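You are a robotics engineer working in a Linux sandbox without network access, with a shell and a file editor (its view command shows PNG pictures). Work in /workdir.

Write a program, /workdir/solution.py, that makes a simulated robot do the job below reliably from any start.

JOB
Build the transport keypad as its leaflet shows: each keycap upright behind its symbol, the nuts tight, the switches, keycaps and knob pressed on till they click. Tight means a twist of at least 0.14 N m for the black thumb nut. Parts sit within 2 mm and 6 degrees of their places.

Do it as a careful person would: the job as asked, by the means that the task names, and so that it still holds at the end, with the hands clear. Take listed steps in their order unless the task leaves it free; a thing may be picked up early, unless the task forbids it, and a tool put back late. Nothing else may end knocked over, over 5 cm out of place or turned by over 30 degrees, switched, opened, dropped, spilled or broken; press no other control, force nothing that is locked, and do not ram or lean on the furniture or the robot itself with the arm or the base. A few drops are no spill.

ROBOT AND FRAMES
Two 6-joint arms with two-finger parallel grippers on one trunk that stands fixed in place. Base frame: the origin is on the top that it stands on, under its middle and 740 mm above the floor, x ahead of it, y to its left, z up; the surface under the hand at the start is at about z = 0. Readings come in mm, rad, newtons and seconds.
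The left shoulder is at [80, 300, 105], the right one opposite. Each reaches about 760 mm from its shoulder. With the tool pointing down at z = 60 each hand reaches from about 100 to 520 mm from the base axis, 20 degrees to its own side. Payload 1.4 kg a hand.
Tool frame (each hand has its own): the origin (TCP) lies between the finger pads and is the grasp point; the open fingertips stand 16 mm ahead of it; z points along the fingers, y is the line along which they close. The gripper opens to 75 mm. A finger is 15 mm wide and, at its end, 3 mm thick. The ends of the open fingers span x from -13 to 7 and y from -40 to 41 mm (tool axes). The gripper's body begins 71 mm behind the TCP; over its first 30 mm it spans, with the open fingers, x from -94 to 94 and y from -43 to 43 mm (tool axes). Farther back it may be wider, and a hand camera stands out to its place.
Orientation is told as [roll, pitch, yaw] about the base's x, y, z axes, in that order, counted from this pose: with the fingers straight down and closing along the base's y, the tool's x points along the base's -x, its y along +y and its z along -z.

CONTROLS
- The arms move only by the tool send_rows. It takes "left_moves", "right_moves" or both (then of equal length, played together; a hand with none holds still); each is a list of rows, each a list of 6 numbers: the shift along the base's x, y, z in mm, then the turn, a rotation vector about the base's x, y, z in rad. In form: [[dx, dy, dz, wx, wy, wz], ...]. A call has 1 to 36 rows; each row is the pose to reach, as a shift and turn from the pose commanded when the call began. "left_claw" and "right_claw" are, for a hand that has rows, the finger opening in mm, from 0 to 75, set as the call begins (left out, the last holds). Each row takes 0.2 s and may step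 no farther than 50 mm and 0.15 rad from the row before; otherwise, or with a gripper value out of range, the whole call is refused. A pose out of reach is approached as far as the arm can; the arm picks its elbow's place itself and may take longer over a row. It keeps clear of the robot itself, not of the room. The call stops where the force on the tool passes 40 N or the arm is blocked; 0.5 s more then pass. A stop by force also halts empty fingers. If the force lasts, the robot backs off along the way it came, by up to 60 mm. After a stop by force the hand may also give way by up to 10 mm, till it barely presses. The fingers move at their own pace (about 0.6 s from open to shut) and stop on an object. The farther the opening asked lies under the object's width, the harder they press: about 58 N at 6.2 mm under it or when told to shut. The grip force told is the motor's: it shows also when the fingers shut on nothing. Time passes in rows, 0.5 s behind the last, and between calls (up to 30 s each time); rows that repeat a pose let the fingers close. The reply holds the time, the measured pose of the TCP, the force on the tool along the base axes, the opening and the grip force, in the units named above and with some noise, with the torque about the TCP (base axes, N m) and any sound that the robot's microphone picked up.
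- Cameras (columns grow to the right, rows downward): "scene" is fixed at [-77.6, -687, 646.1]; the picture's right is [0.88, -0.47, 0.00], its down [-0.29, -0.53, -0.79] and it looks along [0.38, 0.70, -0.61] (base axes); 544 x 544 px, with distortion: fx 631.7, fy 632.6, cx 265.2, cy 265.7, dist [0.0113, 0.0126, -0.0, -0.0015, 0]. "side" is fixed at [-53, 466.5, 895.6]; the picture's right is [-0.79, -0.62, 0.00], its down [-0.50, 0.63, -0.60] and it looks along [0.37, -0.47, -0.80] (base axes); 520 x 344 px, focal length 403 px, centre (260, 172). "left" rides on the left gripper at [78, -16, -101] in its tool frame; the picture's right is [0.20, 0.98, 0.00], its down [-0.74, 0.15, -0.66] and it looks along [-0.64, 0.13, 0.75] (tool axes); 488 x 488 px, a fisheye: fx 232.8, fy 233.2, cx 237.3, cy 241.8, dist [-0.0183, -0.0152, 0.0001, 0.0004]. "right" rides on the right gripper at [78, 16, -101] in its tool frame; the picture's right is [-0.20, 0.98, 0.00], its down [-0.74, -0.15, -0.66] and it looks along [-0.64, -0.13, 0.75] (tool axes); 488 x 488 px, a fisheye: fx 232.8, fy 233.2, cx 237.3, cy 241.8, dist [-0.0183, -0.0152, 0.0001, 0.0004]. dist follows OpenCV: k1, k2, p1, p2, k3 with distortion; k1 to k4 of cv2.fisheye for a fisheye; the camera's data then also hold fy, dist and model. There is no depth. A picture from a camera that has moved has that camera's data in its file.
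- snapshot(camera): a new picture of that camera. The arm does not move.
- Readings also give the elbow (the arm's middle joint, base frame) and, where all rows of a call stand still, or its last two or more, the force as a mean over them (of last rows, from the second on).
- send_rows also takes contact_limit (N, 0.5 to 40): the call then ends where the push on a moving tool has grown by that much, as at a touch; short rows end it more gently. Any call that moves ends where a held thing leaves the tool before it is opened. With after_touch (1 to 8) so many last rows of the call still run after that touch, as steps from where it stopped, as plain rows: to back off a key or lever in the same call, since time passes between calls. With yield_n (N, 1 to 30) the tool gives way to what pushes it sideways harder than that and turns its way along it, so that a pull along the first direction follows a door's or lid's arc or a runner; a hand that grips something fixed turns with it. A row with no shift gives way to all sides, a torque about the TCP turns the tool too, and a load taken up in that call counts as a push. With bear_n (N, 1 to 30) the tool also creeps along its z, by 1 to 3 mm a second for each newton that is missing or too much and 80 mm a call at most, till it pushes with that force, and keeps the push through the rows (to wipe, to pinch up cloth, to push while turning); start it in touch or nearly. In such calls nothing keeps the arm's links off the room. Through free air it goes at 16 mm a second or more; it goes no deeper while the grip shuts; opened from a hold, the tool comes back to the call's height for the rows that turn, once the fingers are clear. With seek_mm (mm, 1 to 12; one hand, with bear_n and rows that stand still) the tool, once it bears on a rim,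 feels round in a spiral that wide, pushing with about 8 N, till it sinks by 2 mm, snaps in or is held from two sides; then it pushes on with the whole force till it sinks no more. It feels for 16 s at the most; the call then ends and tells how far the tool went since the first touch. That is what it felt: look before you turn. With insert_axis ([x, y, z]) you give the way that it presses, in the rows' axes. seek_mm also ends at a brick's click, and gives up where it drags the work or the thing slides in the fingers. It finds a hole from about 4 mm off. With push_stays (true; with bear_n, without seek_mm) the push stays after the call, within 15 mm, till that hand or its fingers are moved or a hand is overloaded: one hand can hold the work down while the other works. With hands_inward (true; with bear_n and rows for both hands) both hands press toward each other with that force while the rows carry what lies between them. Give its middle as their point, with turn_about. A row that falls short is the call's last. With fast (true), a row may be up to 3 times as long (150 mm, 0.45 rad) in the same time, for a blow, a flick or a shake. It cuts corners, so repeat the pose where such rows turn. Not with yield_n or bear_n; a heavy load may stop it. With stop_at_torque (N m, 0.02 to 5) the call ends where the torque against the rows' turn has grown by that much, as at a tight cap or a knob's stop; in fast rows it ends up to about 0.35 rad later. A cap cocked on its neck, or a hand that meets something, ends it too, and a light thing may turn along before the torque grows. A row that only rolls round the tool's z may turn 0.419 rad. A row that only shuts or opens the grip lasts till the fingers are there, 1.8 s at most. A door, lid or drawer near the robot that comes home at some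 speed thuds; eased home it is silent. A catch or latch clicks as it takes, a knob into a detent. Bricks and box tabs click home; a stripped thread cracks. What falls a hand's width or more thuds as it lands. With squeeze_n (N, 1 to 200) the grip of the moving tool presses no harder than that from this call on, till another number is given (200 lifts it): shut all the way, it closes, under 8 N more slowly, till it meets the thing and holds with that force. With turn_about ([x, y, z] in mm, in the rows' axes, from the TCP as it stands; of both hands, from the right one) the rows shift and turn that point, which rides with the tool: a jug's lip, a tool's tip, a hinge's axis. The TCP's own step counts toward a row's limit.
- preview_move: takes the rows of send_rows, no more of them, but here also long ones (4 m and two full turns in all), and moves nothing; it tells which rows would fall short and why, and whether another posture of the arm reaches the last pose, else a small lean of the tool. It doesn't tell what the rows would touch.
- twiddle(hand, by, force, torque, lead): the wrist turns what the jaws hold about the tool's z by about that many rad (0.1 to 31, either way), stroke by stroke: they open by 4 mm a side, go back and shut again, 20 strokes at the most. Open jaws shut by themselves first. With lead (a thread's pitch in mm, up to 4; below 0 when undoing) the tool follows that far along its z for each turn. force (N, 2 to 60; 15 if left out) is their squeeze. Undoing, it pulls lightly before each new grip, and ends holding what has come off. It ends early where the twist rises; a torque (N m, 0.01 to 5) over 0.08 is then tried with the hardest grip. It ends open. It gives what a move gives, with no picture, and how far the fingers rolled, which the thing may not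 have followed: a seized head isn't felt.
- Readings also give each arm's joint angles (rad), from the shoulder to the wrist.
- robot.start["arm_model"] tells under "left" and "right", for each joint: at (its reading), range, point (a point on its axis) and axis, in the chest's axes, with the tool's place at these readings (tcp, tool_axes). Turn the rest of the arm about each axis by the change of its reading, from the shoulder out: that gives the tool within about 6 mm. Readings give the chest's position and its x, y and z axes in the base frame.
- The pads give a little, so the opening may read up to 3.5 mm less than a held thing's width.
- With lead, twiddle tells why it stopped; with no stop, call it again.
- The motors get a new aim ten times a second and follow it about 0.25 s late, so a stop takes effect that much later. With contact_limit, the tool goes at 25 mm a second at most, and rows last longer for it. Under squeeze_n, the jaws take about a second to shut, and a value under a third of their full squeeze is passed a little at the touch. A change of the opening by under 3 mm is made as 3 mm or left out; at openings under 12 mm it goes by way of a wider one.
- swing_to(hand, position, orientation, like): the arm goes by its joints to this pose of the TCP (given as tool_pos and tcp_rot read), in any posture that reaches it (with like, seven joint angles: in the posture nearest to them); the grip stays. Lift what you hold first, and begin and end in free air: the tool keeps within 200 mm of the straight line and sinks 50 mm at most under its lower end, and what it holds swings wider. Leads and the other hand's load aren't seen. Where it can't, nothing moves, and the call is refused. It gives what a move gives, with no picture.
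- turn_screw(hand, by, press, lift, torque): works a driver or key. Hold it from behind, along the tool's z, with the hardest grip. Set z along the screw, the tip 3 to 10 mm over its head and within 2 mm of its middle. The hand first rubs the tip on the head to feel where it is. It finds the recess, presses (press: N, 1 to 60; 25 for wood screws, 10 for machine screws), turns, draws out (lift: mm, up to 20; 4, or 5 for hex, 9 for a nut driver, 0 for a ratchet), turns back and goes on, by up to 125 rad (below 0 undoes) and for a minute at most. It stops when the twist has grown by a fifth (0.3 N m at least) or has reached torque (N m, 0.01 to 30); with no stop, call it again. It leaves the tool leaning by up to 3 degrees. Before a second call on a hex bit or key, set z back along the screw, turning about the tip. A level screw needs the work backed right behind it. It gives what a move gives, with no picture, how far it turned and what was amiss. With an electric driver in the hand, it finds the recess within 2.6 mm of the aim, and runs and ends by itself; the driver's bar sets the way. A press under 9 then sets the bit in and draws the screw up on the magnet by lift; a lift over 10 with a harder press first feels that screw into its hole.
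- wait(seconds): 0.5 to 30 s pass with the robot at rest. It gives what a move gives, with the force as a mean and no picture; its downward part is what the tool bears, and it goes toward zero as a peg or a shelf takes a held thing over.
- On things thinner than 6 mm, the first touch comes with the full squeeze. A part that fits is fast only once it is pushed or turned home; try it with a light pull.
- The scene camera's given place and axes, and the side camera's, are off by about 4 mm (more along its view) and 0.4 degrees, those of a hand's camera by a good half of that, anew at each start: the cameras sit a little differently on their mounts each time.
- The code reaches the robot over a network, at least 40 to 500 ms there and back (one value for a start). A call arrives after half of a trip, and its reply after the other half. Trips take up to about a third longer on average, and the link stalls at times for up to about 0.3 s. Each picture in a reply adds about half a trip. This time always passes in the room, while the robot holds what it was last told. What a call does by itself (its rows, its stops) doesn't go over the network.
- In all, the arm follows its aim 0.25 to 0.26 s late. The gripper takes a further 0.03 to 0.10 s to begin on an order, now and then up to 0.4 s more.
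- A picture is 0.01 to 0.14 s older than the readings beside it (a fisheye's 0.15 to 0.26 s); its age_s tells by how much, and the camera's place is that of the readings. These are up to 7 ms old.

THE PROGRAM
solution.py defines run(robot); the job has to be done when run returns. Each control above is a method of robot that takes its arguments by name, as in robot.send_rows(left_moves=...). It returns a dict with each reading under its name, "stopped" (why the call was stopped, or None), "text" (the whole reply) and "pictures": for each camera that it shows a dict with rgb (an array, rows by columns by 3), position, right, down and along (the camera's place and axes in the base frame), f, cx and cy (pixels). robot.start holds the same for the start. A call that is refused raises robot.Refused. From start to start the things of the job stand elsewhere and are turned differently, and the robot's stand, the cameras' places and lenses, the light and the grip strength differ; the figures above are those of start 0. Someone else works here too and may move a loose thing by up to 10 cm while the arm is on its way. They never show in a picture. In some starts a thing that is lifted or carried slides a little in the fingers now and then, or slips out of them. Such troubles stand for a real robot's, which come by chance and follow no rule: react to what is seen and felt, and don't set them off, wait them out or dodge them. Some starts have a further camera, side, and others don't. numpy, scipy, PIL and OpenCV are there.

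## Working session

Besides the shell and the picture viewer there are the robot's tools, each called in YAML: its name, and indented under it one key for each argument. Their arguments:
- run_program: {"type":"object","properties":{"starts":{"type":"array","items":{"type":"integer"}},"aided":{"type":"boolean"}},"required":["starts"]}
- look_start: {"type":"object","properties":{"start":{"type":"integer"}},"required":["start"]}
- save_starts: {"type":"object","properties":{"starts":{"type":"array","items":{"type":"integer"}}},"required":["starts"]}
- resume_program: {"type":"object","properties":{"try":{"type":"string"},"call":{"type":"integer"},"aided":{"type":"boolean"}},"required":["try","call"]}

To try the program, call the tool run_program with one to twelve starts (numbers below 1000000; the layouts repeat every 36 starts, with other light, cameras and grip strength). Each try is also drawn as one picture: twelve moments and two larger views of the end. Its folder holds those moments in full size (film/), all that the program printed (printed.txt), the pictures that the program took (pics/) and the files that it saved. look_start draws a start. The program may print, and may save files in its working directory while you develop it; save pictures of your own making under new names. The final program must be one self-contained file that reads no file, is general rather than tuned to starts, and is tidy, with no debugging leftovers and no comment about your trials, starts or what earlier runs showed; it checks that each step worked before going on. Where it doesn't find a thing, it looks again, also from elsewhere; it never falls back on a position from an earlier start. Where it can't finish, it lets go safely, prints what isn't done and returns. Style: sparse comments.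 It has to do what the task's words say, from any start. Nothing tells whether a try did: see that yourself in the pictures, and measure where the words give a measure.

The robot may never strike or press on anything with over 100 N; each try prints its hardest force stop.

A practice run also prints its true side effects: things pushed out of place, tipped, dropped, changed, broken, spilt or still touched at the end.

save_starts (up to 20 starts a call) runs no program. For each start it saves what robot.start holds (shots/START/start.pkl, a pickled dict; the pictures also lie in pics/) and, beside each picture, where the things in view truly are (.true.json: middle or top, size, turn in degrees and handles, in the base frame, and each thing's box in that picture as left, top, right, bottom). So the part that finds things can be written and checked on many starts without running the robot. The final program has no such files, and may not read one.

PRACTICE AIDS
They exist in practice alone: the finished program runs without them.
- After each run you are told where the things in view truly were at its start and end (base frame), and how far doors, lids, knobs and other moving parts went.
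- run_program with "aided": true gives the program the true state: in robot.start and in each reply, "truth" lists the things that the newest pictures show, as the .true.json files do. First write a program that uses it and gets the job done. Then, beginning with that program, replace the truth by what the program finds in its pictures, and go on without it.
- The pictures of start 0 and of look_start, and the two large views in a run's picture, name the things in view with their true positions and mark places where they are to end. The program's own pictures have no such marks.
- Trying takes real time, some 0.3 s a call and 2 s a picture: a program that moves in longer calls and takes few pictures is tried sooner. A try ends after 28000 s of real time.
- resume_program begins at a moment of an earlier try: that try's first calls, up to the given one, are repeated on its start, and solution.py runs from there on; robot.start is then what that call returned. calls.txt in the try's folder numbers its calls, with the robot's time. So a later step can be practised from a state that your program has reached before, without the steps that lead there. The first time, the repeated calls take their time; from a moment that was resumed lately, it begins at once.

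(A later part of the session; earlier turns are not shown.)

```bash
cd /workdir && cat src/e_map.py src/f_arm.py src/b_kin.py
```

```text
# ---------------------------------------------------------------- what is known

FLOOR = (.12, .12, .12, .002, .002, .002)
LYING = (10, 10, .1, .001, .001, .15)
NUDGED, SHOVED = (2, 2, 0, 0, 0, .05), (.4, .4, 0, 0, 0, .004)


class Belief:
    """One Kalman filter over the arms' errors and the poses of all things."""

    def __init__(self):
        self.P, self.members = np.zeros((0, 0)), []

    def join(self, member, size):
        n = len(self.P)
        self.P = np.pad(self.P, (0, size))
        self.members.append(member)
        return slice(n, n + size)

    def reset(self, slot, spread):
        self.P[slot], self.P[:, slot] = 0, 0
        self.loosen(slot, spread)

    def loosen(self, slot, spread):
        self.P[slot, slot] += covariance(spread)

    def update(self, H, info, pull):
        PH = self.P @ H.T
        K = PH @ np.linalg.inv(np.eye(len(H)) + info @ H @ PH)
        self.P -= K @ info @ PH.T
        self.P = (self.P + self.P.T) / 2
        change = K @ pull
        for member in self.members:
            member.shift(change[member.slot])


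def covariance(spread):
    spread = np.asarray(spread, float)
    return np.diag(spread ** 2) if spread.ndim == 1 else spread


class Form:
    """A shape that stands upright and looks the same in so many turns."""

    def __init__(self, shape, turns=1):
        corners = np.vstack([s.A for s in shape])
        self.shape, self.turns, self.size, self.bottom = shape, turns, np.ptp(corners, axis=0), corners[:, 2].min()
        self.quarters = at(yaw=np.arange(max(4 // turns, 1)) * np.pi / 2)


class Thing(Form):
    """A body whose pose T is kept relative to its parent: the table, a hand or another thing.

    play is the spread by which it may shift there unnoticed; trail holds the places where it was missed since it was last held."""

    def __init__(self, belief, kind, shape):
        super().__init__(shape)
        self.belief, self.kind, self.large = belief, kind, self.size[0] > 100
        self.parent = self.T = self.play = None
        self.slot, self.trail = belief.join(self, 6), []

    def put(self, T, spread, parent=None, play=NUDGED):
        self.T, self.parent, self.play = T, parent, covariance(play)
        self.belief.reset(self.slot, spread)

    def lose(self):
        self.trail.append(apply(self.pose, (0, 0, 8)))
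        self.T = self.parent = None

    def loosen(self, spread):
        self.belief.loosen(self.slot, spread)

    def shift(self, change):
        if self.T is not None:
            self.T = self.T @ twist(change)

    @property
    def known(self):
        return self.T is not None and (not isinstance(self.parent, Thing) or self.parent.known)

    @property
    def pose(self):
        return self.parent.pose @ self.T if self.parent else self.T

    def jacobian(self):
        J = carry(self.T) @ self.parent.jacobian() if self.parent else np.zeros((6, len(self.belief.P)))
        J[:, self.slot] += np.eye(6)
        return J


class Hand:
    """Where a hand and its camera truly are, given the readings.

    The errors are: foot pose, joint offsets, backlash, sag, a local remainder and the camera's mount."""

    SPREAD = np.array([[8, 6, 3, .02, .02, .001], [.03] * 6, [.003] * 6, [.012] * 6,
                       [.3, .3, .3, .003, .003, .003], [2, 2, 3, .006, .006, .006]])

    def __init__(self, belief, name, start):
        self.belief, self.name, self.slot = belief, name, belief.join(self, 36)
        belief.reset(self.slot, self.SPREAD.ravel())
        self.errors, self.play = np.zeros((6, 6)), np.zeros(6)
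        self.read = self.reading(start)
        self.q, self.width = inverse(name, self.read), start[name + '_width']
        self.mount = se3((inv(self.read) @ Picture(start['pictures'][name]).T)[:3, :3], (78, 16 if name == 'right' else -16, -101))

    def reading(self, reply):
        return se3(Rotation.from_euler('xyz', reply[self.name + '_tcp_rot']).as_matrix() @ DOWN, reply[self.name + '_tool_pos'])

    def shift(self, change):
        """Correct the errors; the larger the step, the less the filter's linear reckoning is to be trusted."""
        self.errors += change.reshape(6, 6)
        self.belief.loosen(self.slot, 0.3 * abs(change) * (np.arange(36) < 12))

    def follow(self, read):
        """Take a new reading: the backlash follows the joints and the local remainder fades."""
        q = inverse(self.name, read)
        self.play = np.clip(self.play + (q - self.q) / 0.003, -1, 1)
        fresh = 1 - np.exp(-abs(q - self.q).max() / 0.15)
        keep, P = np.sqrt(1 - fresh), self.belief.P
        local = slice(self.slot.start + 24, self.slot.start + 30)
        self.errors[4] *= keep
        P[local] *= keep
        P[:, local] *= keep
        self.belief.loosen(self.slot, (self.SPREAD * np.array([[.01], [.01], [.01], [.01], [1], [0]])).ravel() * np.sqrt(fresh))
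        self.read, self.q = read, q

    def chain(self, q):
        foot = at(*FEET[self.name]) @ twist(self.errors[0])
        frames = forward(foot, q)
        load = (frames[5][:3, 3] + frames[6][:3, 3]) / 2
        moment = np.array([np.cross(load - F[:3, 3], (0, 0, -1)) @ F[:3, a] / 300 for F, a in zip(frames, AXES)])
        frames = forward(foot, q + self.errors[1] + self.errors[2] * self.play + self.errors[3] * moment)
        return foot, frames, moment, frames[6] @ twist(self.errors[4])

    @property
    def pose(self):
        return self.chain(self.q)[-1]

    @property
    def lens(self):
        return self.mount @ twist(self.errors[5])

    def jacobian(self):
        foot, frames, moment, T = self.chain(self.q)
        joints = np.stack([carry(inv(F) @ T)[:, 3 + a] for F, a in zip(frames, AXES)], 1)
        J = np.zeros((6, len(self.belief.P)))
        J[:, self.slot][:, :30] = np.hstack([carry(inv(foot) @ T), joints, joints * self.play, joints * moment, np.eye(6)])
        return J

    def camera_jacobian(self):
        J = carry(self.lens) @ self.jacobian()
        J[:, self.slot][:, 30:] += np.eye(6)
        return J

    def room(self, T):
        """How far the joints are from their limits at true tool poses, in rad."""
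        foot = at(*FEET[self.name])
        q = inverse(self.name, foot @ inv(foot @ twist(self.errors[0])) @ T) - self.errors[1]
        return np.minimum(q - LOW, HIGH - q).min(-1)

    def as_read(self, goal):
        """The reading at which the hand is truly at goal."""
        read = goal
        for _ in range(3):
            read = read @ inv(self.chain(inverse(self.name, read))[-1]) @ goal
        return read


# ---------------------------------------------------------------- moving an arm

def stance(hand, T):
    """A tool pose as swing, reach and height of the wrist, and the wrist's three angles."""
    C, q = apply(T, WRIST) - FEET[hand], inverse(hand, T)
    return np.array([q[0], np.hypot(C[0], C[1]), C[2], q[1] + q[2] + q[3] - np.pi, q[4], q[5]])


def from_stance(hand, s):
    R = rz(s[0]) @ ry(s[3]) @ rx(s[4]) @ rz(s[5]) @ DOWN
    return se3(R, FEET[hand] + rz(s[0]) @ (s[1], 0, s[2]) - R @ WRIST)


def drawn_in(hand, s):
    """The pose of a stance, drawn toward the arm's foot or else pitched outward as far as its reach requires."""
    s = s.copy()
    for _ in range(200):
        T = from_stance(hand, s)
        q = inverse(hand, T)
        if q[3] < HIGH[3] and q[2] > LOW[2]:
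            break
        if s[1] > 200 and (s[3] < 0.45 or q[2] <= LOW[2]):
            s[1] -= 2
        else:
            s[3] -= 0.01
    return T


def sweep(hand, start, end, step=32.):
    """Poses that lead round the arm's foot from start to end."""
    a, b = stance(hand, start), stance(hand, end)
    fine = [drawn_in(hand, a + (b - a) * t) for t in np.linspace(0, 1, 9)]
    moves = np.array([untwist(inv(A) @ B) for A, B in zip(fine, fine[1:])])
    n = int(8 * max(norm(moves[:, :3]).max() / step, norm(moves[:, 3:]).max() / 0.13) + 0.999)
    marks = np.r_[(np.arange(n) + 0.5) / n, 1] if n > 1 else [1]
    return [drawn_in(hand, a + (b - a) * t) for t in marks]


def through(hand, marks, step):
    legs = [sweep(hand, A, B, step) for A, B in zip(marks, marks[1:]) if abs(A - B).max() > 0.01]
    return sum(legs, []) or marks[-1:]


def spaced(start, path, pace):
    """The path with poses put in where a step is too long for one row."""
    poses = []
    for A, B in zip([start, *path], path):
        step = untwist(inv(A) @ B)
        n = int(max(norm(step[:3]) / 48, norm(step[3:]) / 0.145) / pace) + 1
        poses += [A @ twist(step * k / n) for k in range(1, n)] + [B]
    return poses


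class Setback(Exception):
    """A step went wrong and may be tried again."""


class Stuck(Exception):
    """The job can't go on."""


class Arm(Hand):
    def __init__(self, robot, belief, name):
        super().__init__(belief, name, robot.start)
        self.robot, self.aim, self.sunk, self.reply = robot, self.read, 0., robot.start
        self.held, self.grasp, self.clicked, self.cast, self.failures = None, 0., False, np.zeros(3), []

    def take(self, reply):
        self.reply, self.width = reply, reply[self.name + '_width']
        self.clicked |= 'snap' in (reply.get('heard') or '')
        self.follow(self.reading(reply))
        return reply

    def send(self, path, claw=None, **options):
        """Run poses given as readings. The robot counts from its own aim, which is tracked here."""
        if claw is not None:
            options[self.name + '_claw'] = float(claw)
        path = spaced(self.aim, path, 3 if options.get('fast') else 1)
        for k in range(0, len(path), 36):
            part = path[k:k + 36]
            rows = [np.r_[T[:3, 3] - self.aim[:3, 3], rotvec(T[:3, :3] @ self.aim[:3, :3].T)].tolist() for T in part]
            reply = self.take(self.robot.send_rows(**{self.name + '_moves': rows}, **options))
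            stopped = reply['stopped'] or "robot's body" in reply['text']
            self.aim, self.sunk = (self.read, 0.) if stopped else (part[-1], self.sunk)
            short = 'out of reach' in reply['text'] and norm(untwist(inv(self.aim) @ self.read) * (1, 1, 1, 150, 150, 150)) > 15
            if self.held and self.width < self.grasp - 5:
                lost, self.held = self.held, None
                lost.lose()
                raise Setback(f'the {lost.kind} slipped out')
            if stopped or short:
                return False
        return True

    def hold(self, part, T):
        """The jaws centre and square a part; it can slide and swing only in their plane."""
        self.held, self.grasp, part.trail = part, self.width, []
        A = carry(at(z=2 - TIP) @ T)
        spread = (1, .5, 1, .04, .04, .02) if part.large else (.4, .15, .35, .005, .01, .005)
        part.put(T, A @ covariance(spread) @ A.T, self, A @ covariance((.8, .03, 1.2, .01 * part.large, .05, 0)) @ A.T)

    def press(self, *goals, step=32., hold=1, **options):
        """Go through true poses; the last may lie beyond what the tool touches."""
        path = through(self.name, [self.aim, *map(self.as_read, goals)], step)
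        return self.send(path + path[-1:] * hold, **options)

    def move(self, *goals, **options):
        if self.press(*goals, **options):
            self.trim()

    def trim(self):
        """In free air, learn how far the arm rests off its aim."""
        self.aim, self.sunk = self.aim @ twist(0.5 * untwist(inv(self.aim) @ self.read)), 0.

    def steer(self, goal, gain=(0.9, 0.9, 0.9), **options):
        """A step to goal that makes up for where the arm rests. No gain in height keeps up a push."""
        lag, shift = rotvec(self.read[:3, :3] @ self.aim[:3, :3].T), (self.read - self.aim)[:3, 3] * gain
        self.aim, self.sunk = se3(turn(0.7 * lag) @ self.aim[:3, :3], self.aim[:3, 3] + shift), self.sunk + shift[2]
        return self.press(goal, **{'hold': 0, **options})

    def miss(self, goal, span=0.):
        """How far the tool is off goal: across, at up to span from it, and in height."""
        d = (self.pose - goal)[:3, 3]
        return norm(d[:2]) + span * abs(rotvec(self.pose[:3, :3] @ goal[:3, :3].T)[2]), d[2]

    def settle(self, goal, across=0.5, height=1., span=0., **options):
        for _ in range(6):
            miss = self.miss(goal, span)
            if miss[0] < across and abs(miss[1]) < height or self.sunk > 14:
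                break
            self.steer(goal, **options)

    def lower(self, goal, start, across=0.5, span=0.):
        """Feel down from start over goal till something bears the tool; gives its height over goal."""
        self.settle(up(goal, start), across, 1.5, span)
        z = self.miss(goal)[1]
        while self.miss(goal)[1] - z < 8 and z > -14 and not self.clicked:
            z -= 2.5 if z > start - 9 else 5
            self.steer(up(goal, z), (0.9, 0.9, 0))
        return self.miss(goal)[1]

    def push(self, forces):
        """Push down harder and harder till a click is heard, then stop."""
        start = self.read
        for force in forces:
            if self.clicked or self.reply['stopped'] or norm((self.read - start)[:3, 3]) > 5:
                break
            goal = loaded(self.name, self.read, force)
            self.send(sweep(self.name, self.aim, goal, 10) + [goal])
        self.ease()
        return self.clicked

    def ease(self, rise=0.):
        """Stop pressing on whatever the tool touches, which steering may have taken for a lag."""
        self.aim, self.sunk = up(self.aim, -max(self.sunk, 0)), 0.
        self.send(sweep(self.name, self.aim, up(self.read, rise), 15))

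    def stay(self, rows=2, **options):
        return self.send([self.aim] * rows, **options)

    @property
    def torque(self):
        return self.reply[self.name + '_ft_torque'][2]

    def picture(self):
        return Picture(self.robot.snapshot(camera=self.name)['pictures'][self.name])


# ---------------------------------------------------------------- arm kinematics

FEET = {'left': np.array([60., 300., 105.]), 'right': np.array([60., -300., 105.])}
UPPER, FORE, CRANK = 264., np.hypot(245, 60), np.arctan2(60, 245)
WRIST = np.array([-44, 0, -166.25])
AXES = (2, 1, 1, 1, 0, 2)
LOW = np.array([-1.9, -1.45, 0.42, -1.48, -1.4, -1.98])
HIGH = np.array([1.9, 1.95, 3.0, 1.48, 1.4, 1.98])
STIFFNESS = np.array([80, 80, 80, 10, 10, 10]) * 1000.


def forward(foot, q):
    """The frames of the six joints and of the tool."""
    frames = [foot @ at(yaw=q[0])]
    for R, p in ((ry(q[1]), (20, 0, 0)), (ry(q[2] - np.pi / 2), (0, 0, UPPER)), (ry(q[3] - np.pi / 2), (245, 0, 60)),
                 (rx(q[4]), (0, 0, -74)), (rz(q[5]), (0, 0, 0)), (DOWN, WRIST)):
        frames.append(frames[-1] @ se3(R, p))
    return frames


def inverse(hand, T):
    """Joint angles for tool poses; one out of reach gives angles beyond the limits."""
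    x, y, z = np.moveaxis(apply(T, WRIST) - FEET[hand], -1, 0)
    swing = np.arctan2(y, x)
    M = at(yaw=-swing)[..., :3, :3] @ T[..., :3, :3] @ DOWN
    pitch, lean, roll = np.arctan2(M[..., 0, 2], M[..., 2, 2]), np.arcsin(-M[..., 1, 2]), np.arctan2(M[..., 1, 0], M[..., 1, 1])
    out, high = np.hypot(x, y) + 74 * np.sin(pitch) - 20, z + 74 * np.cos(pitch)
    span = np.hypot(out, high)
    bend = np.arccos(np.clip((UPPER ** 2 + FORE ** 2 - span ** 2) / (2 * UPPER * FORE), -1, 1))
    lift = np.arctan2(out, high) - np.arccos(np.clip((UPPER ** 2 + span ** 2 - FORE ** 2) / (2 * UPPER * span), -1, 1))
    elbow = np.pi - bend + CRANK
    return np.stack([swing, lift, elbow, pitch + np.pi - lift - elbow, lean, roll], -1)


def loaded(hand, T, force):
    """The pose to aim at so that the soft joints push straight down with force at T."""
    foot, q = at(*FEET[hand]), inverse(hand, T)
    moments = [np.cross((T - F)[:3, 3], (0, 0, -force)) @ F[:3, a] for F, a in zip(forward(foot, q), AXES)]
    return forward(foot, q + moments / STIFFNESS)[-1]
```

```bash
cd /workdir && cat src/h_plan.py
```

```text
# ---------------------------------------------------------------- planning

HULL = np.array([(x, y, z) for x in (-94, 0, 100) for y in (-45, 45) for z in (-71, -115)] + [(0, 0, 0)], float)
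CAMERA = [(x, y, z) for x, z in ((70, -88), (96, -84), (112, -102)) for y in np.linspace(-32, 32, 5)]
HOVER, RISE, RELAY, SPARE = 50, 22, 1.5, 14
TO_HEELS, TO_CAMERA = 32 * DEG, 42 * DEG  # how far a hand can lean over the table


def finger_points(width, margin=2.):
    """Points round the fingers, which widen to a heel at the back, and under the camera."""
    levels = ((13.5, -7.5, 3), (8, -11, 4), (0, -18, 5.5), (-6, -24, 6), (-12, -31, 7), (-19, -38, 9), (-27, -47, 13),
              (-34, -56, 16), (-42, -69, 19), (-49, -82, 22), (-56, -95, 25))
    points = [(x, y, TIP) for x in (-4, 0, 5) for y in (0, 3 + margin)]
    points += [(x, y, z) for z, back, thick in levels for x in np.linspace(back - margin, 7 + margin, 5 if z > -15 else 3)
               for y in np.linspace(0, thick + margin, 2 if z > -30 else 3)]
    return np.array([(x, side * (width / 2 + y), z) for x, y, z in points for side in (1, -1)] + CAMERA)


def footprint(thing, margin, step=12):
    """Points all over a thing's underside."""
    x, y = (np.linspace(-half, half, int(2 * half / step) + 2) for half in thing.size[:2] / 2 + margin)
    return np.stack(np.broadcast_arrays(x, y[:, None], thing.bottom), -1).reshape(-1, 3)


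def way(T, width, cost=0., spare=SPARE):
    """A way to grip: the tool's pose, the width there, the opening for it and its cost."""
    return T, width, width + spare, cost


def cross_grips(width, tips, turns=1):
    return [way(down(z=tips + TIP, yaw=k * np.pi / 2), width) for k in range(max(4 // turns, 1))]


def strip_grips(width, places, depths, pitches, across=True, spare=SPARE):
    """Grips at places along a strip, with the tips at (depth, cost) under its top."""
    return [way(at(x, 0, -depth, yaw + np.pi / 2 * (not across)) @ se3(ry(pitch * DEG), (0, 0, 0)) @ down(z=TIP), width,
                (x / 70) ** 2 + (pitch / 20) ** 2 + cost, spare)
            for x in places for yaw in (0, np.pi) for pitch in pitches for depth, cost in depths]


def base_lie():
    return Lie(base_shape(), [way(down(z=BASE_TOP + 1 + TIP, yaw=k * np.pi / 2), (36, 8)[k % 2], 0.5 * (k % 2)) for k in range(4)])


def board_lie():
    """The board is taken by its edges, else by two spacers."""
    pitches = -24, -12, 0, 12, 24
    return Lie(board_shape(), strip_grips(50, range(-90, 91, 15), ((4.6, 0), (3.2, 0.5)), pitches)
               + strip_grips(34.5, (-52.5, 16.5), ((-1, 2.5),), pitches, spare=8))


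def plate_lie():
    """The plate is taken by its edges, else by the web between two holes."""
    return Lie(plate_shape(), strip_grips(50, range(-90, 91, 15), ((4, 0), (1, 3)), (0,))
               + strip_grips(9, np.add(KEYS[1:-1], PITCH / 2), ((2.3, 4), (1, 5)), (-8, 0, 8), across=False))


def resting(shape, pitch):
    """The pose in which a pitched shape stands on the ground over the origin."""
    corners = np.vstack([s.A for s in shape]) @ ry(pitch).T
    low, high = corners.min(0), corners.max(0)
    return se3(ry(pitch), (-(low[0] + high[0]) / 2, 0, -low[2]))


class Lie(Form):
    """One way in which a part rests. Tipped to onward, it falls nearer to upright."""

    def __init__(self, shape, ways, turns=1, onward=None):
        super().__init__(shape, turns)
        poses, self.widths, self.openings, self.costs = map(np.array, zip(*ways))
        self.spins = at(yaw=np.arange(turns) * 2 * np.pi / turns)
        self.grips, self.onward = self.spins[:, None] @ poses, onward


def upright(shape, width, tips, turns):
    return Lie(shape, cross_grips(width, tips, turns), turns)


def fallen(shape, width, waist, degrees, turns=1):
    """A part pitched over by degrees; it is gripped at its waist, straight or leaning."""
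    T = resting(shape, degrees * DEG)
    shape, middle = [s.moved(T) for s in shape], apply(T, (0, 0, waist))
    ways = [way(se3(ry(lean), middle) @ down(z=TIP - min((middle[2] - 2 - 3.7 * np.sin(lean)) / np.cos(lean), 2.5), yaw=yaw), width)
            for lean, yaw in ((0, 0), (0, np.pi), (TO_HEELS, 0), (TO_CAMERA, np.pi))]
    return Lie(shape, ways, turns, resting(shape, -TO_HEELS - TO_CAMERA))


def nut_lies():
    shape = nut_shape()
    return [upright(shape, 20.7, 5.5, 24), fallen(shape, 20.7, 8.3, 90), fallen(shape, 20.7, 8.3, 180, 24)]


def switch_lies():
    whole = switch_shape() + [prism(BLACK, rect(13.4, 13.4), 0.5, 5)]
    return [upright(switch_shape(), 13.1, 7.3, 4), fallen(whole, 15, 6, 72), fallen(whole, 15, 6, 105)]


def cap_lies(name):
    shape = cap_shape(*CAPS[name])
    return [upright(shape, 16.9, 3, {'white': 4, 'red': 4, 'purple': 2}.get(name, 1)), fallen(shape, 17.5, 4, 100), fallen(shape, 17.5, 4, 180, 4)]


def knob_lies():
    shape = knob_shape()
    return [upright(shape, 30.7, 6, 24), fallen(shape, 30.7, 8, 90)]


class Part(Thing):
    """A thing that is handled; the first of its lies is the upright one.

    It belongs at seat on home, which it first meets entry higher; once it has sunk to within sunk of the seat,
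    forces are tried on it till it clicks."""

    def __init__(self, belief, kind, lies, squeeze, home=None, seat=None, entry=0., sunk=0., forces=()):
        super().__init__(belief, kind, lies[0].shape)
        self.lies, self.squeeze, self.home, self.seat, self.entry, self.sunk, self.forces = lies, squeeze, home, seat, entry, sunk, forces
        self.origin, self.done = None, False
        self.rest(lies[0])

    def rest(self, lie):
        vars(self).update(vars(lie))

    @property
    def nominal(self):
        return self.home.nominal @ self.seat if self.home else np.eye(4)

    @property
    def haunts(self):
        """The heights at which a large part may lie, and how far off level."""
        return (DROPPED if self.trail else LARGE)[self.kind]

    @property
    def hover(self):
        return HOVER - self.nominal[2, 3] - self.bottom


class Bench:
    """The work place: what lies where, what the hands reach and how a part can get to its seat."""

    def __init__(self, robot):
        belief, self.dice = Belief(), np.random.default_rng(0)
        self.arms = [Arm(robot, belief, name) for name in FEET]
        self.trays = [Thing(belief, 'rack', tray_shape((-70, 70))), Thing(belief, 'tray', tray_shape(()))]
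        self.base = base = Part(belief, 'base', [base_lie()], 60)
        self.board = Part(belief, 'board', [board_lie()], 30, base, at(z=BOARD_TOP), STUD_TOP - BOSS_TOP, 2.5)
        self.plate = plate = Part(belief, 'plate', [plate_lie()], 30, base, at(z=PLATE_TOP), STUD_TOP - PLATE_TOP + PLATE, 2.5)
        nut, switch = nut_lies(), switch_lies()
        self.nuts = [Part(belief, 'nut', nut, 20, base, at(x, 0, PLATE_TOP), STUD_TOP - PLATE_TOP, 9) for x in STUDS]
        self.switches = [Part(belief, 'switch', switch, 40, plate, at(x, 0, -FLANGE), FLANGE, 2.3, (12, 17, 22)) for x in KEYS]
        self.caps = [Part(belief, name, cap_lies(name), 30, plate, at(x, 0, 8.2), 3, 3, (13, 18, 23, 26)) for x, name in zip(KEYS, CAPS)]
        self.knob = Part(belief, 'knob', knob_lies(), 40, self.board, at(ENCODER, 0, 7.8), 10, 5, (13, 18, 23, 27))
        self.small = [*self.nuts, *self.switches, *self.caps, self.knob]
        self.parts = [self.board, plate, *self.small]
        self.things = [*self.trays, base, *self.parts]

    def gap(self, P, *without):
        """How far sets of points stay off the table and the things, up to 20; nothing may pass under a thing."""
        least = np.minimum(P[..., 2], 20)
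        for thing in self.things:
            if not thing.known or thing in without:
                continue
            Q = apply(inv(thing.pose), P)
            near = (abs(Q[..., :2]) < thing.size[:2] / 2 + 20).all(-1)
            Q, apart = Q[near], least[near]
            for s in thing.shape:
                if np.ptp(s.A[:, 2]) > 0.1:
                    apart = np.minimum(apart, (Q @ s.N.T - s.d)[:, s.N[:, 2] > -0.5].max(-1))
            least[near] = apart
        return least.min(-1)

    def inset(self, x, y):
        """How far places lie inside the nearer tray's edge."""
        P = np.stack(np.broadcast_arrays(x, y, 0.), -1)
        return np.max([(t.size[:2] / 2 - abs(apply(inv(t.T), P)[..., :2])).min(-1) if t.T is not None else P[..., 2] - 99
                       for t in self.trays], 0)

    def ground(self, x, y):
        return TRAY_TOP * (self.inset(x, y) > 0)

    def before_leaflet(self, P):
        """How far points lie before the leaflet, which leans back behind the trays, and how far beside it."""
        Q = P - np.mean([t.T[:3, 3] for t in self.trays], 0)
        return 172 + 0.3 * Q[..., 2] - Q[..., 0], abs(Q[..., 1]) - 260

    def leeway(self, P):
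        """How far sets of points stay off the mast, the arms' feet, the sides and the leaflet."""
        x, y, (left, right) = P[..., 0], P[..., 1], (t.T[1, 3] for t in self.trays)
        feet = np.hypot(x - FEET['left'][0], abs(y) - FEET['left'][1]) - 50
        return np.min([np.hypot(x, y) - 45, feet, left + 280 - y, y - right + 300, np.maximum(*self.before_leaflet(P))], 0).min(-1)

    def clearance(self, arm, T):
        """How far the gripper's body and the wrist stay off the surroundings, the other arm and their own."""
        wrist = apply(T, WRIST)
        out = (wrist - FEET[arm.name]) * (1, 1, 0)
        P = np.concatenate([apply(T, HULL), (wrist + 100 * unit(out))[..., None, :]], -2)
        return np.min([self.leeway(P), (P[..., 1] * np.sign(FEET[arm.name][1])).min(-1) + 230, norm(out) - 100 - 180 * tilt_of(T)], 0)

    def strain(self, arm, T, rise=0.):
        """The cost of working at tool poses; infinite where they are out of reach or too near the surroundings."""
        room, cost = np.minimum(arm.room(T), arm.room(up(T, rise))), np.full(T.shape[:-2], np.inf)
        room[-T[..., 2, 2] < np.cos(TO_CAMERA + 0.05)] = 0
        clear = self.clearance(arm, T[room > 0])
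        cost[room > 0] = np.where(clear > 0, np.exp(-room[room > 0] / 0.1) + np.exp(-abs(clear) / 15), np.inf)
        for failed in arm.failures:
            cost += 2 * (norm((T - failed)[..., :2, 3]) < 10) * (norm((T - failed)[..., :3, :3]).max(-1) < 0.25)
        return cost

    def picking(self, arm, part):
        """The cost of each grip on a part where it lies."""
        T = part.pose @ part.grips
        points = np.array([np.vstack([finger_points(w), finger_points(o)]) for w, o in zip(part.widths, part.openings)])
        earlier = [p for p in self.parts[:(part is not self.base) * (2 - part.large)] if not p.done]
        gap = self.gap(apply(T, points), part, *earlier)
        return self.strain(arm, T, RISE) + part.costs + np.where(gap > -0.3, np.exp(-abs(gap) / 0.7), np.inf)

    def placing(self, arm, part, poses, ways=slice(None)):
        """The cost of each grip on a part that stands loose at poses."""
        return self.strain(arm, poses[..., None, None, :, :] @ part.grips[:, ways], RISE)

    def tipping(self, arm, part, poses, ways=slice(None)):
        """The cost of each grip on a fallen part that is tipped over at poses."""
        return self.strain(arm, poses[..., None, None, :, :] @ part.onward @ part.grips[:1, ways], RISE)

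    def seating(self, arm, part, bases, ways=slice(None)):
        """The cost of each grip on a part at its seat. Keys leave room for fingers only across the base; nuts need a stroke."""
        grips = part.nominal @ part.grips[:, ways]
        usable = (abs(grips[..., 1, 1]) > 0.7) | (part.kind in ('plate', 'nut'))
        cost = np.full(bases.shape[:-2] + usable.shape, np.inf)
        cost[..., usable] = self.strain(arm, bases[..., None, :, :] @ grips[usable], part.hover)
        if part.kind == 'nut':
            cost = np.mean([np.roll(cost, k, -2) for k in range(-3, 4)], 0) + np.isinf(cost).mean(-2, keepdims=True) * 3 - 1
        return cost

    def transfer(self, part, putting, poses):
        """The least cost of taking a part straight to each of poses."""
        best = np.full(poses.shape[:-2], np.inf)
        for arm in self.arms:
            cost = self.picking(arm, part).min(0)
            ways = np.argsort(cost)[:min(np.isfinite(cost).sum(), 24)]
            if len(ways):
                best = np.minimum(best, (putting(arm, part, poses, ways).min(-2) + cost[ways]).min(-1))
        return best

    def best_grip(self, part, putting, pose):
        """Cost, arm and grip for taking a part straight to pose, and the turn in which it gets there."""
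        there = np.array([putting(arm, part, pose) for arm in self.arms])
        costs = np.array([self.picking(arm, part) for arm in self.arms]) + there.min(1, keepdims=True)
        side, spin, way = np.unravel_index(costs.argmin(), costs.shape)
        return costs.min(), self.arms[side], (spin, way), part.spins[there[side, :, way].argmin()] @ inv(part.spins[spin])

    def base_place(self):
        """Where on the table the base serves best, all parts considered, or None."""
        poses = at(*np.meshgrid(np.arange(130, 400, 15), np.arange(-240, 241, 15), np.arange(0, 360, 10) * DEG, indexing='ij')[:2], 0,
                   np.arange(0, 360, 10) * DEG).reshape(-1, 4, 4)
        points = footprint(self.base, 12, 16)
        points = points[abs(points[:, :2] / points[-1, :2]).max(1) > 0.99]
        poses = poses[norm(apply(poses, points)[..., :2]).min(-1) > 60]
        poses = poses[self.gap(apply(poses, points), self.base) > 0]
        total = self.transfer(self.base, self.placing, poses)
        for part in self.parts:
            poses, total = poses[np.isfinite(total)], total[np.isfinite(total)]
            cost = self.transfer(part, self.seating, poses) if part.T is not None else np.inf
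            if not part.large or part.T is None:
                cost = np.minimum(cost, RELAY + np.min([self.seating(arm, part, poses).min((-1, -2)) for arm in self.arms], 0))
            total = total + cost * (3 if part.large else 1)
        return poses[total.argmin()] if np.isfinite(total).any() else None

    def free_poses(self, part, turns):
        x, y = (a.ravel() for a in np.meshgrid(np.arange(120., 480, 20), np.arange(-500., 501, 20)))
        places = at(x, y, self.ground(x, y))[abs(self.inset(x, y)) > 20]
        places = places[self.gap(apply(up(places, 1), footprint(part, 24)), part) > 0.5]
        return (places[:, None] @ at(yaw=np.arange(0, 2 * np.pi / turns - 0.01, np.pi / 6))).reshape(-1, 4, 4)

    def stopover(self, part):
        """A free place to which a hand can take a small part and from which a hand can seat it, or None."""
        poses = self.free_poses(part, part.turns)
        onward = [(self.placing(arm, part, poses).min(-2) + self.seating(arm, part, self.base.pose).min(0)).min(-1) for arm in self.arms]
        cost = self.transfer(part, self.placing, poses) + np.min(onward, 0) + norm(poses[:, :2, 3] - part.pose[:2, 3]) / 1000
        return poses[cost.argmin()] if np.isfinite(cost).any() else None

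    def turning_place(self, part):
        """A free place over which a hand can lean both ways, and to which it can bring a fallen part, or None."""
        poses = self.free_poses(part, 1)
        leaning = poses[:, None, None] @ np.array([np.eye(4), part.onward])[:, None] @ part.grips[0, 2:]
        cost = np.min([self.strain(arm, leaning, RISE).sum(1).min(-1) for arm in self.arms], 0)
        poses, leaning, cost = (a[np.isfinite(cost)] for a in (poses, leaning, cost))
        cost += np.minimum(self.transfer(part, self.tipping, poses), RELAY + self.transfer(part, self.placing, poses))
        cost += norm(poses[:, :2, 3] - part.pose[:2, 3]) / 300
        for k in np.argsort(cost)[:np.isfinite(cost).sum()]:
            if self.gap(apply(up(leaning[k], 3), finger_points(part.openings[0])), part).min() > 2.5:
                return poses[k]

    def niches(self, point, size):
        """Places round a point where the middle of something small could rest."""
        steps = np.arange(-110, 111, 2)
        P = np.stack(np.meshgrid(point[0] + steps, point[1] + steps, np.arange(4, 54, 2)), -1).reshape(-1, 1, 3)
        P = P[self.leeway(P) > 25]
        return P[abs(self.gap(P) / size - 0.35) < 0.15, 0]

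    def snatch(self, part, centre):
        """Cost, arm, tool pose and opening for taking a small part from above, however it lies at centre."""
        opening = part.lies[0].size[0] + 18
        yaw, aside, rise = (a.ravel() for a in np.meshgrid(np.arange(0, 360, 15) * DEG, np.arange(-4, 5, 2), np.arange(-6, 7, 1.5)))
        T = down(*centre[:2], centre[2] + rise + TIP, yaw) @ at(aside)
        gap = self.gap(apply(T, np.vstack([finger_points(w) for w in np.linspace(10, opening, 4)])), part)
        cost = (aside / 5) ** 2 + (rise / 5 + 0.6) ** 2 + np.where(gap > 0, np.exp(-abs(gap)), np.inf) + 0.2 * np.cos(2 * yaw + self.dice.uniform(0, 6))
        costs = np.array([cost + self.strain(arm, T, RISE) for arm in self.arms])
        side, k = np.unravel_index(costs.argmin(), costs.shape)
        return costs.min(), self.arms[side], T[k], opening

    def landing(self, arm, part, lean):
        """A free pose near by, leaning so far, to which a hand can take the small part that it holds."""
        poses = self.free_poses(part, 1) @ se3(ry(-lean), (0, 0, 9)) @ at(z=-9)
        T = poses @ inv(part.T)
        cost = self.strain(arm, T, RISE) + abs(norm(poses[:, :2, 3] - part.pose[:2, 3]) - 50) / 500
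        ranked = np.argsort(cost)[:300]
        cramped = self.gap(apply(up(T[ranked], 8), finger_points(arm.width + SPARE)), part) < 2
        return poses[ranked[np.argmin(cost[ranked] + 9 * cramped)]]

    def vantage(self, arm, point, roll):
        """A tool pose from which the hand's camera has a near view of a point, and its cost."""
        swing = np.arctan2(*(point - FEET[arm.name])[1::-1])
        options = [(pitch, turned, far) for pitch in (0, 0.2, 0.4, 0.6) for turned in np.arange(-1.5, 1.6, 0.3) for far in (75, 100, 130, 170)]
        T = np.array([se3(rz(swing) @ ry(-pitch) @ rz(turned) @ DOWN, point) @ at(-25, 0, -far) for pitch, turned, far in options])
        pitch, turned, far = np.transpose(options)
        cost = self.strain(arm, T) + pitch + 0.5 * (turned - roll) ** 2 + far / 50
        cost[self.gap(apply(T, finger_points(75))) < 15] = np.inf
        return cost.min(), T[cost.argmin()]

    def route(self, arm, goal):
        """Readings that lead up, back from the leaflet, across and down to goal, as low and direct as keeps clear of everything."""
        points, ends = finger_points(arm.width + SPARE), (arm.pose, goal)
        if arm.held:
            points = np.vstack([points, apply(arm.held.T, footprint(arm.held, 2))])
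        readings, options, bulky = (arm.aim, arm.as_read(goal)), [], arm.held and arm.held.large
        backs = [at(x=min(self.before_leaflet(apply(T, points))[0].min() - 10, 0) * bool(bulky)) for T in ends]
        reaches = (0, 500), (0, 380), (0, 330), (0, 280), (0, 230), (260, 260)
        for height, radius in itertools.product((30, 42, 54, 70, 85)[0 if self.base.known else 3:], reaches):
            above = [up(read, max(height - apply(T, points)[:, 2].min(), 0)) for read, T in zip(readings, ends)]
            outer = [stance(arm.name, back @ read) for back, read in zip(backs, above)]
            inner = [np.where(np.arange(6) == 1, np.clip(s, *radius), s) for s in outer]
            marks = [drawn_in(arm.name, s) for s in (outer[0], *inner, outer[1])]
            T = np.array([arm.chain(inverse(arm.name, read))[-1] for read in through(arm.name, marks, 12)])
            P = apply(T, points)
            margin = min(self.gap(P, arm.held).min() - (18 if bulky else 11), self.clearance(arm, T).min() + 3,
                         self.leeway(P).min() if bulky else np.inf)
            first, last = (drawn_in(arm.name, stance(arm.name, read)) for read in above)
            options.append((margin, [readings[0], first, *marks, last, readings[1]]))
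            if margin > 0:
                break
        note('route', margin, max(o[0] for o in options), height, radius)
        return through(arm.name, max(options, key=lambda o: o[0])[1], 20 if bulky else 32)
```

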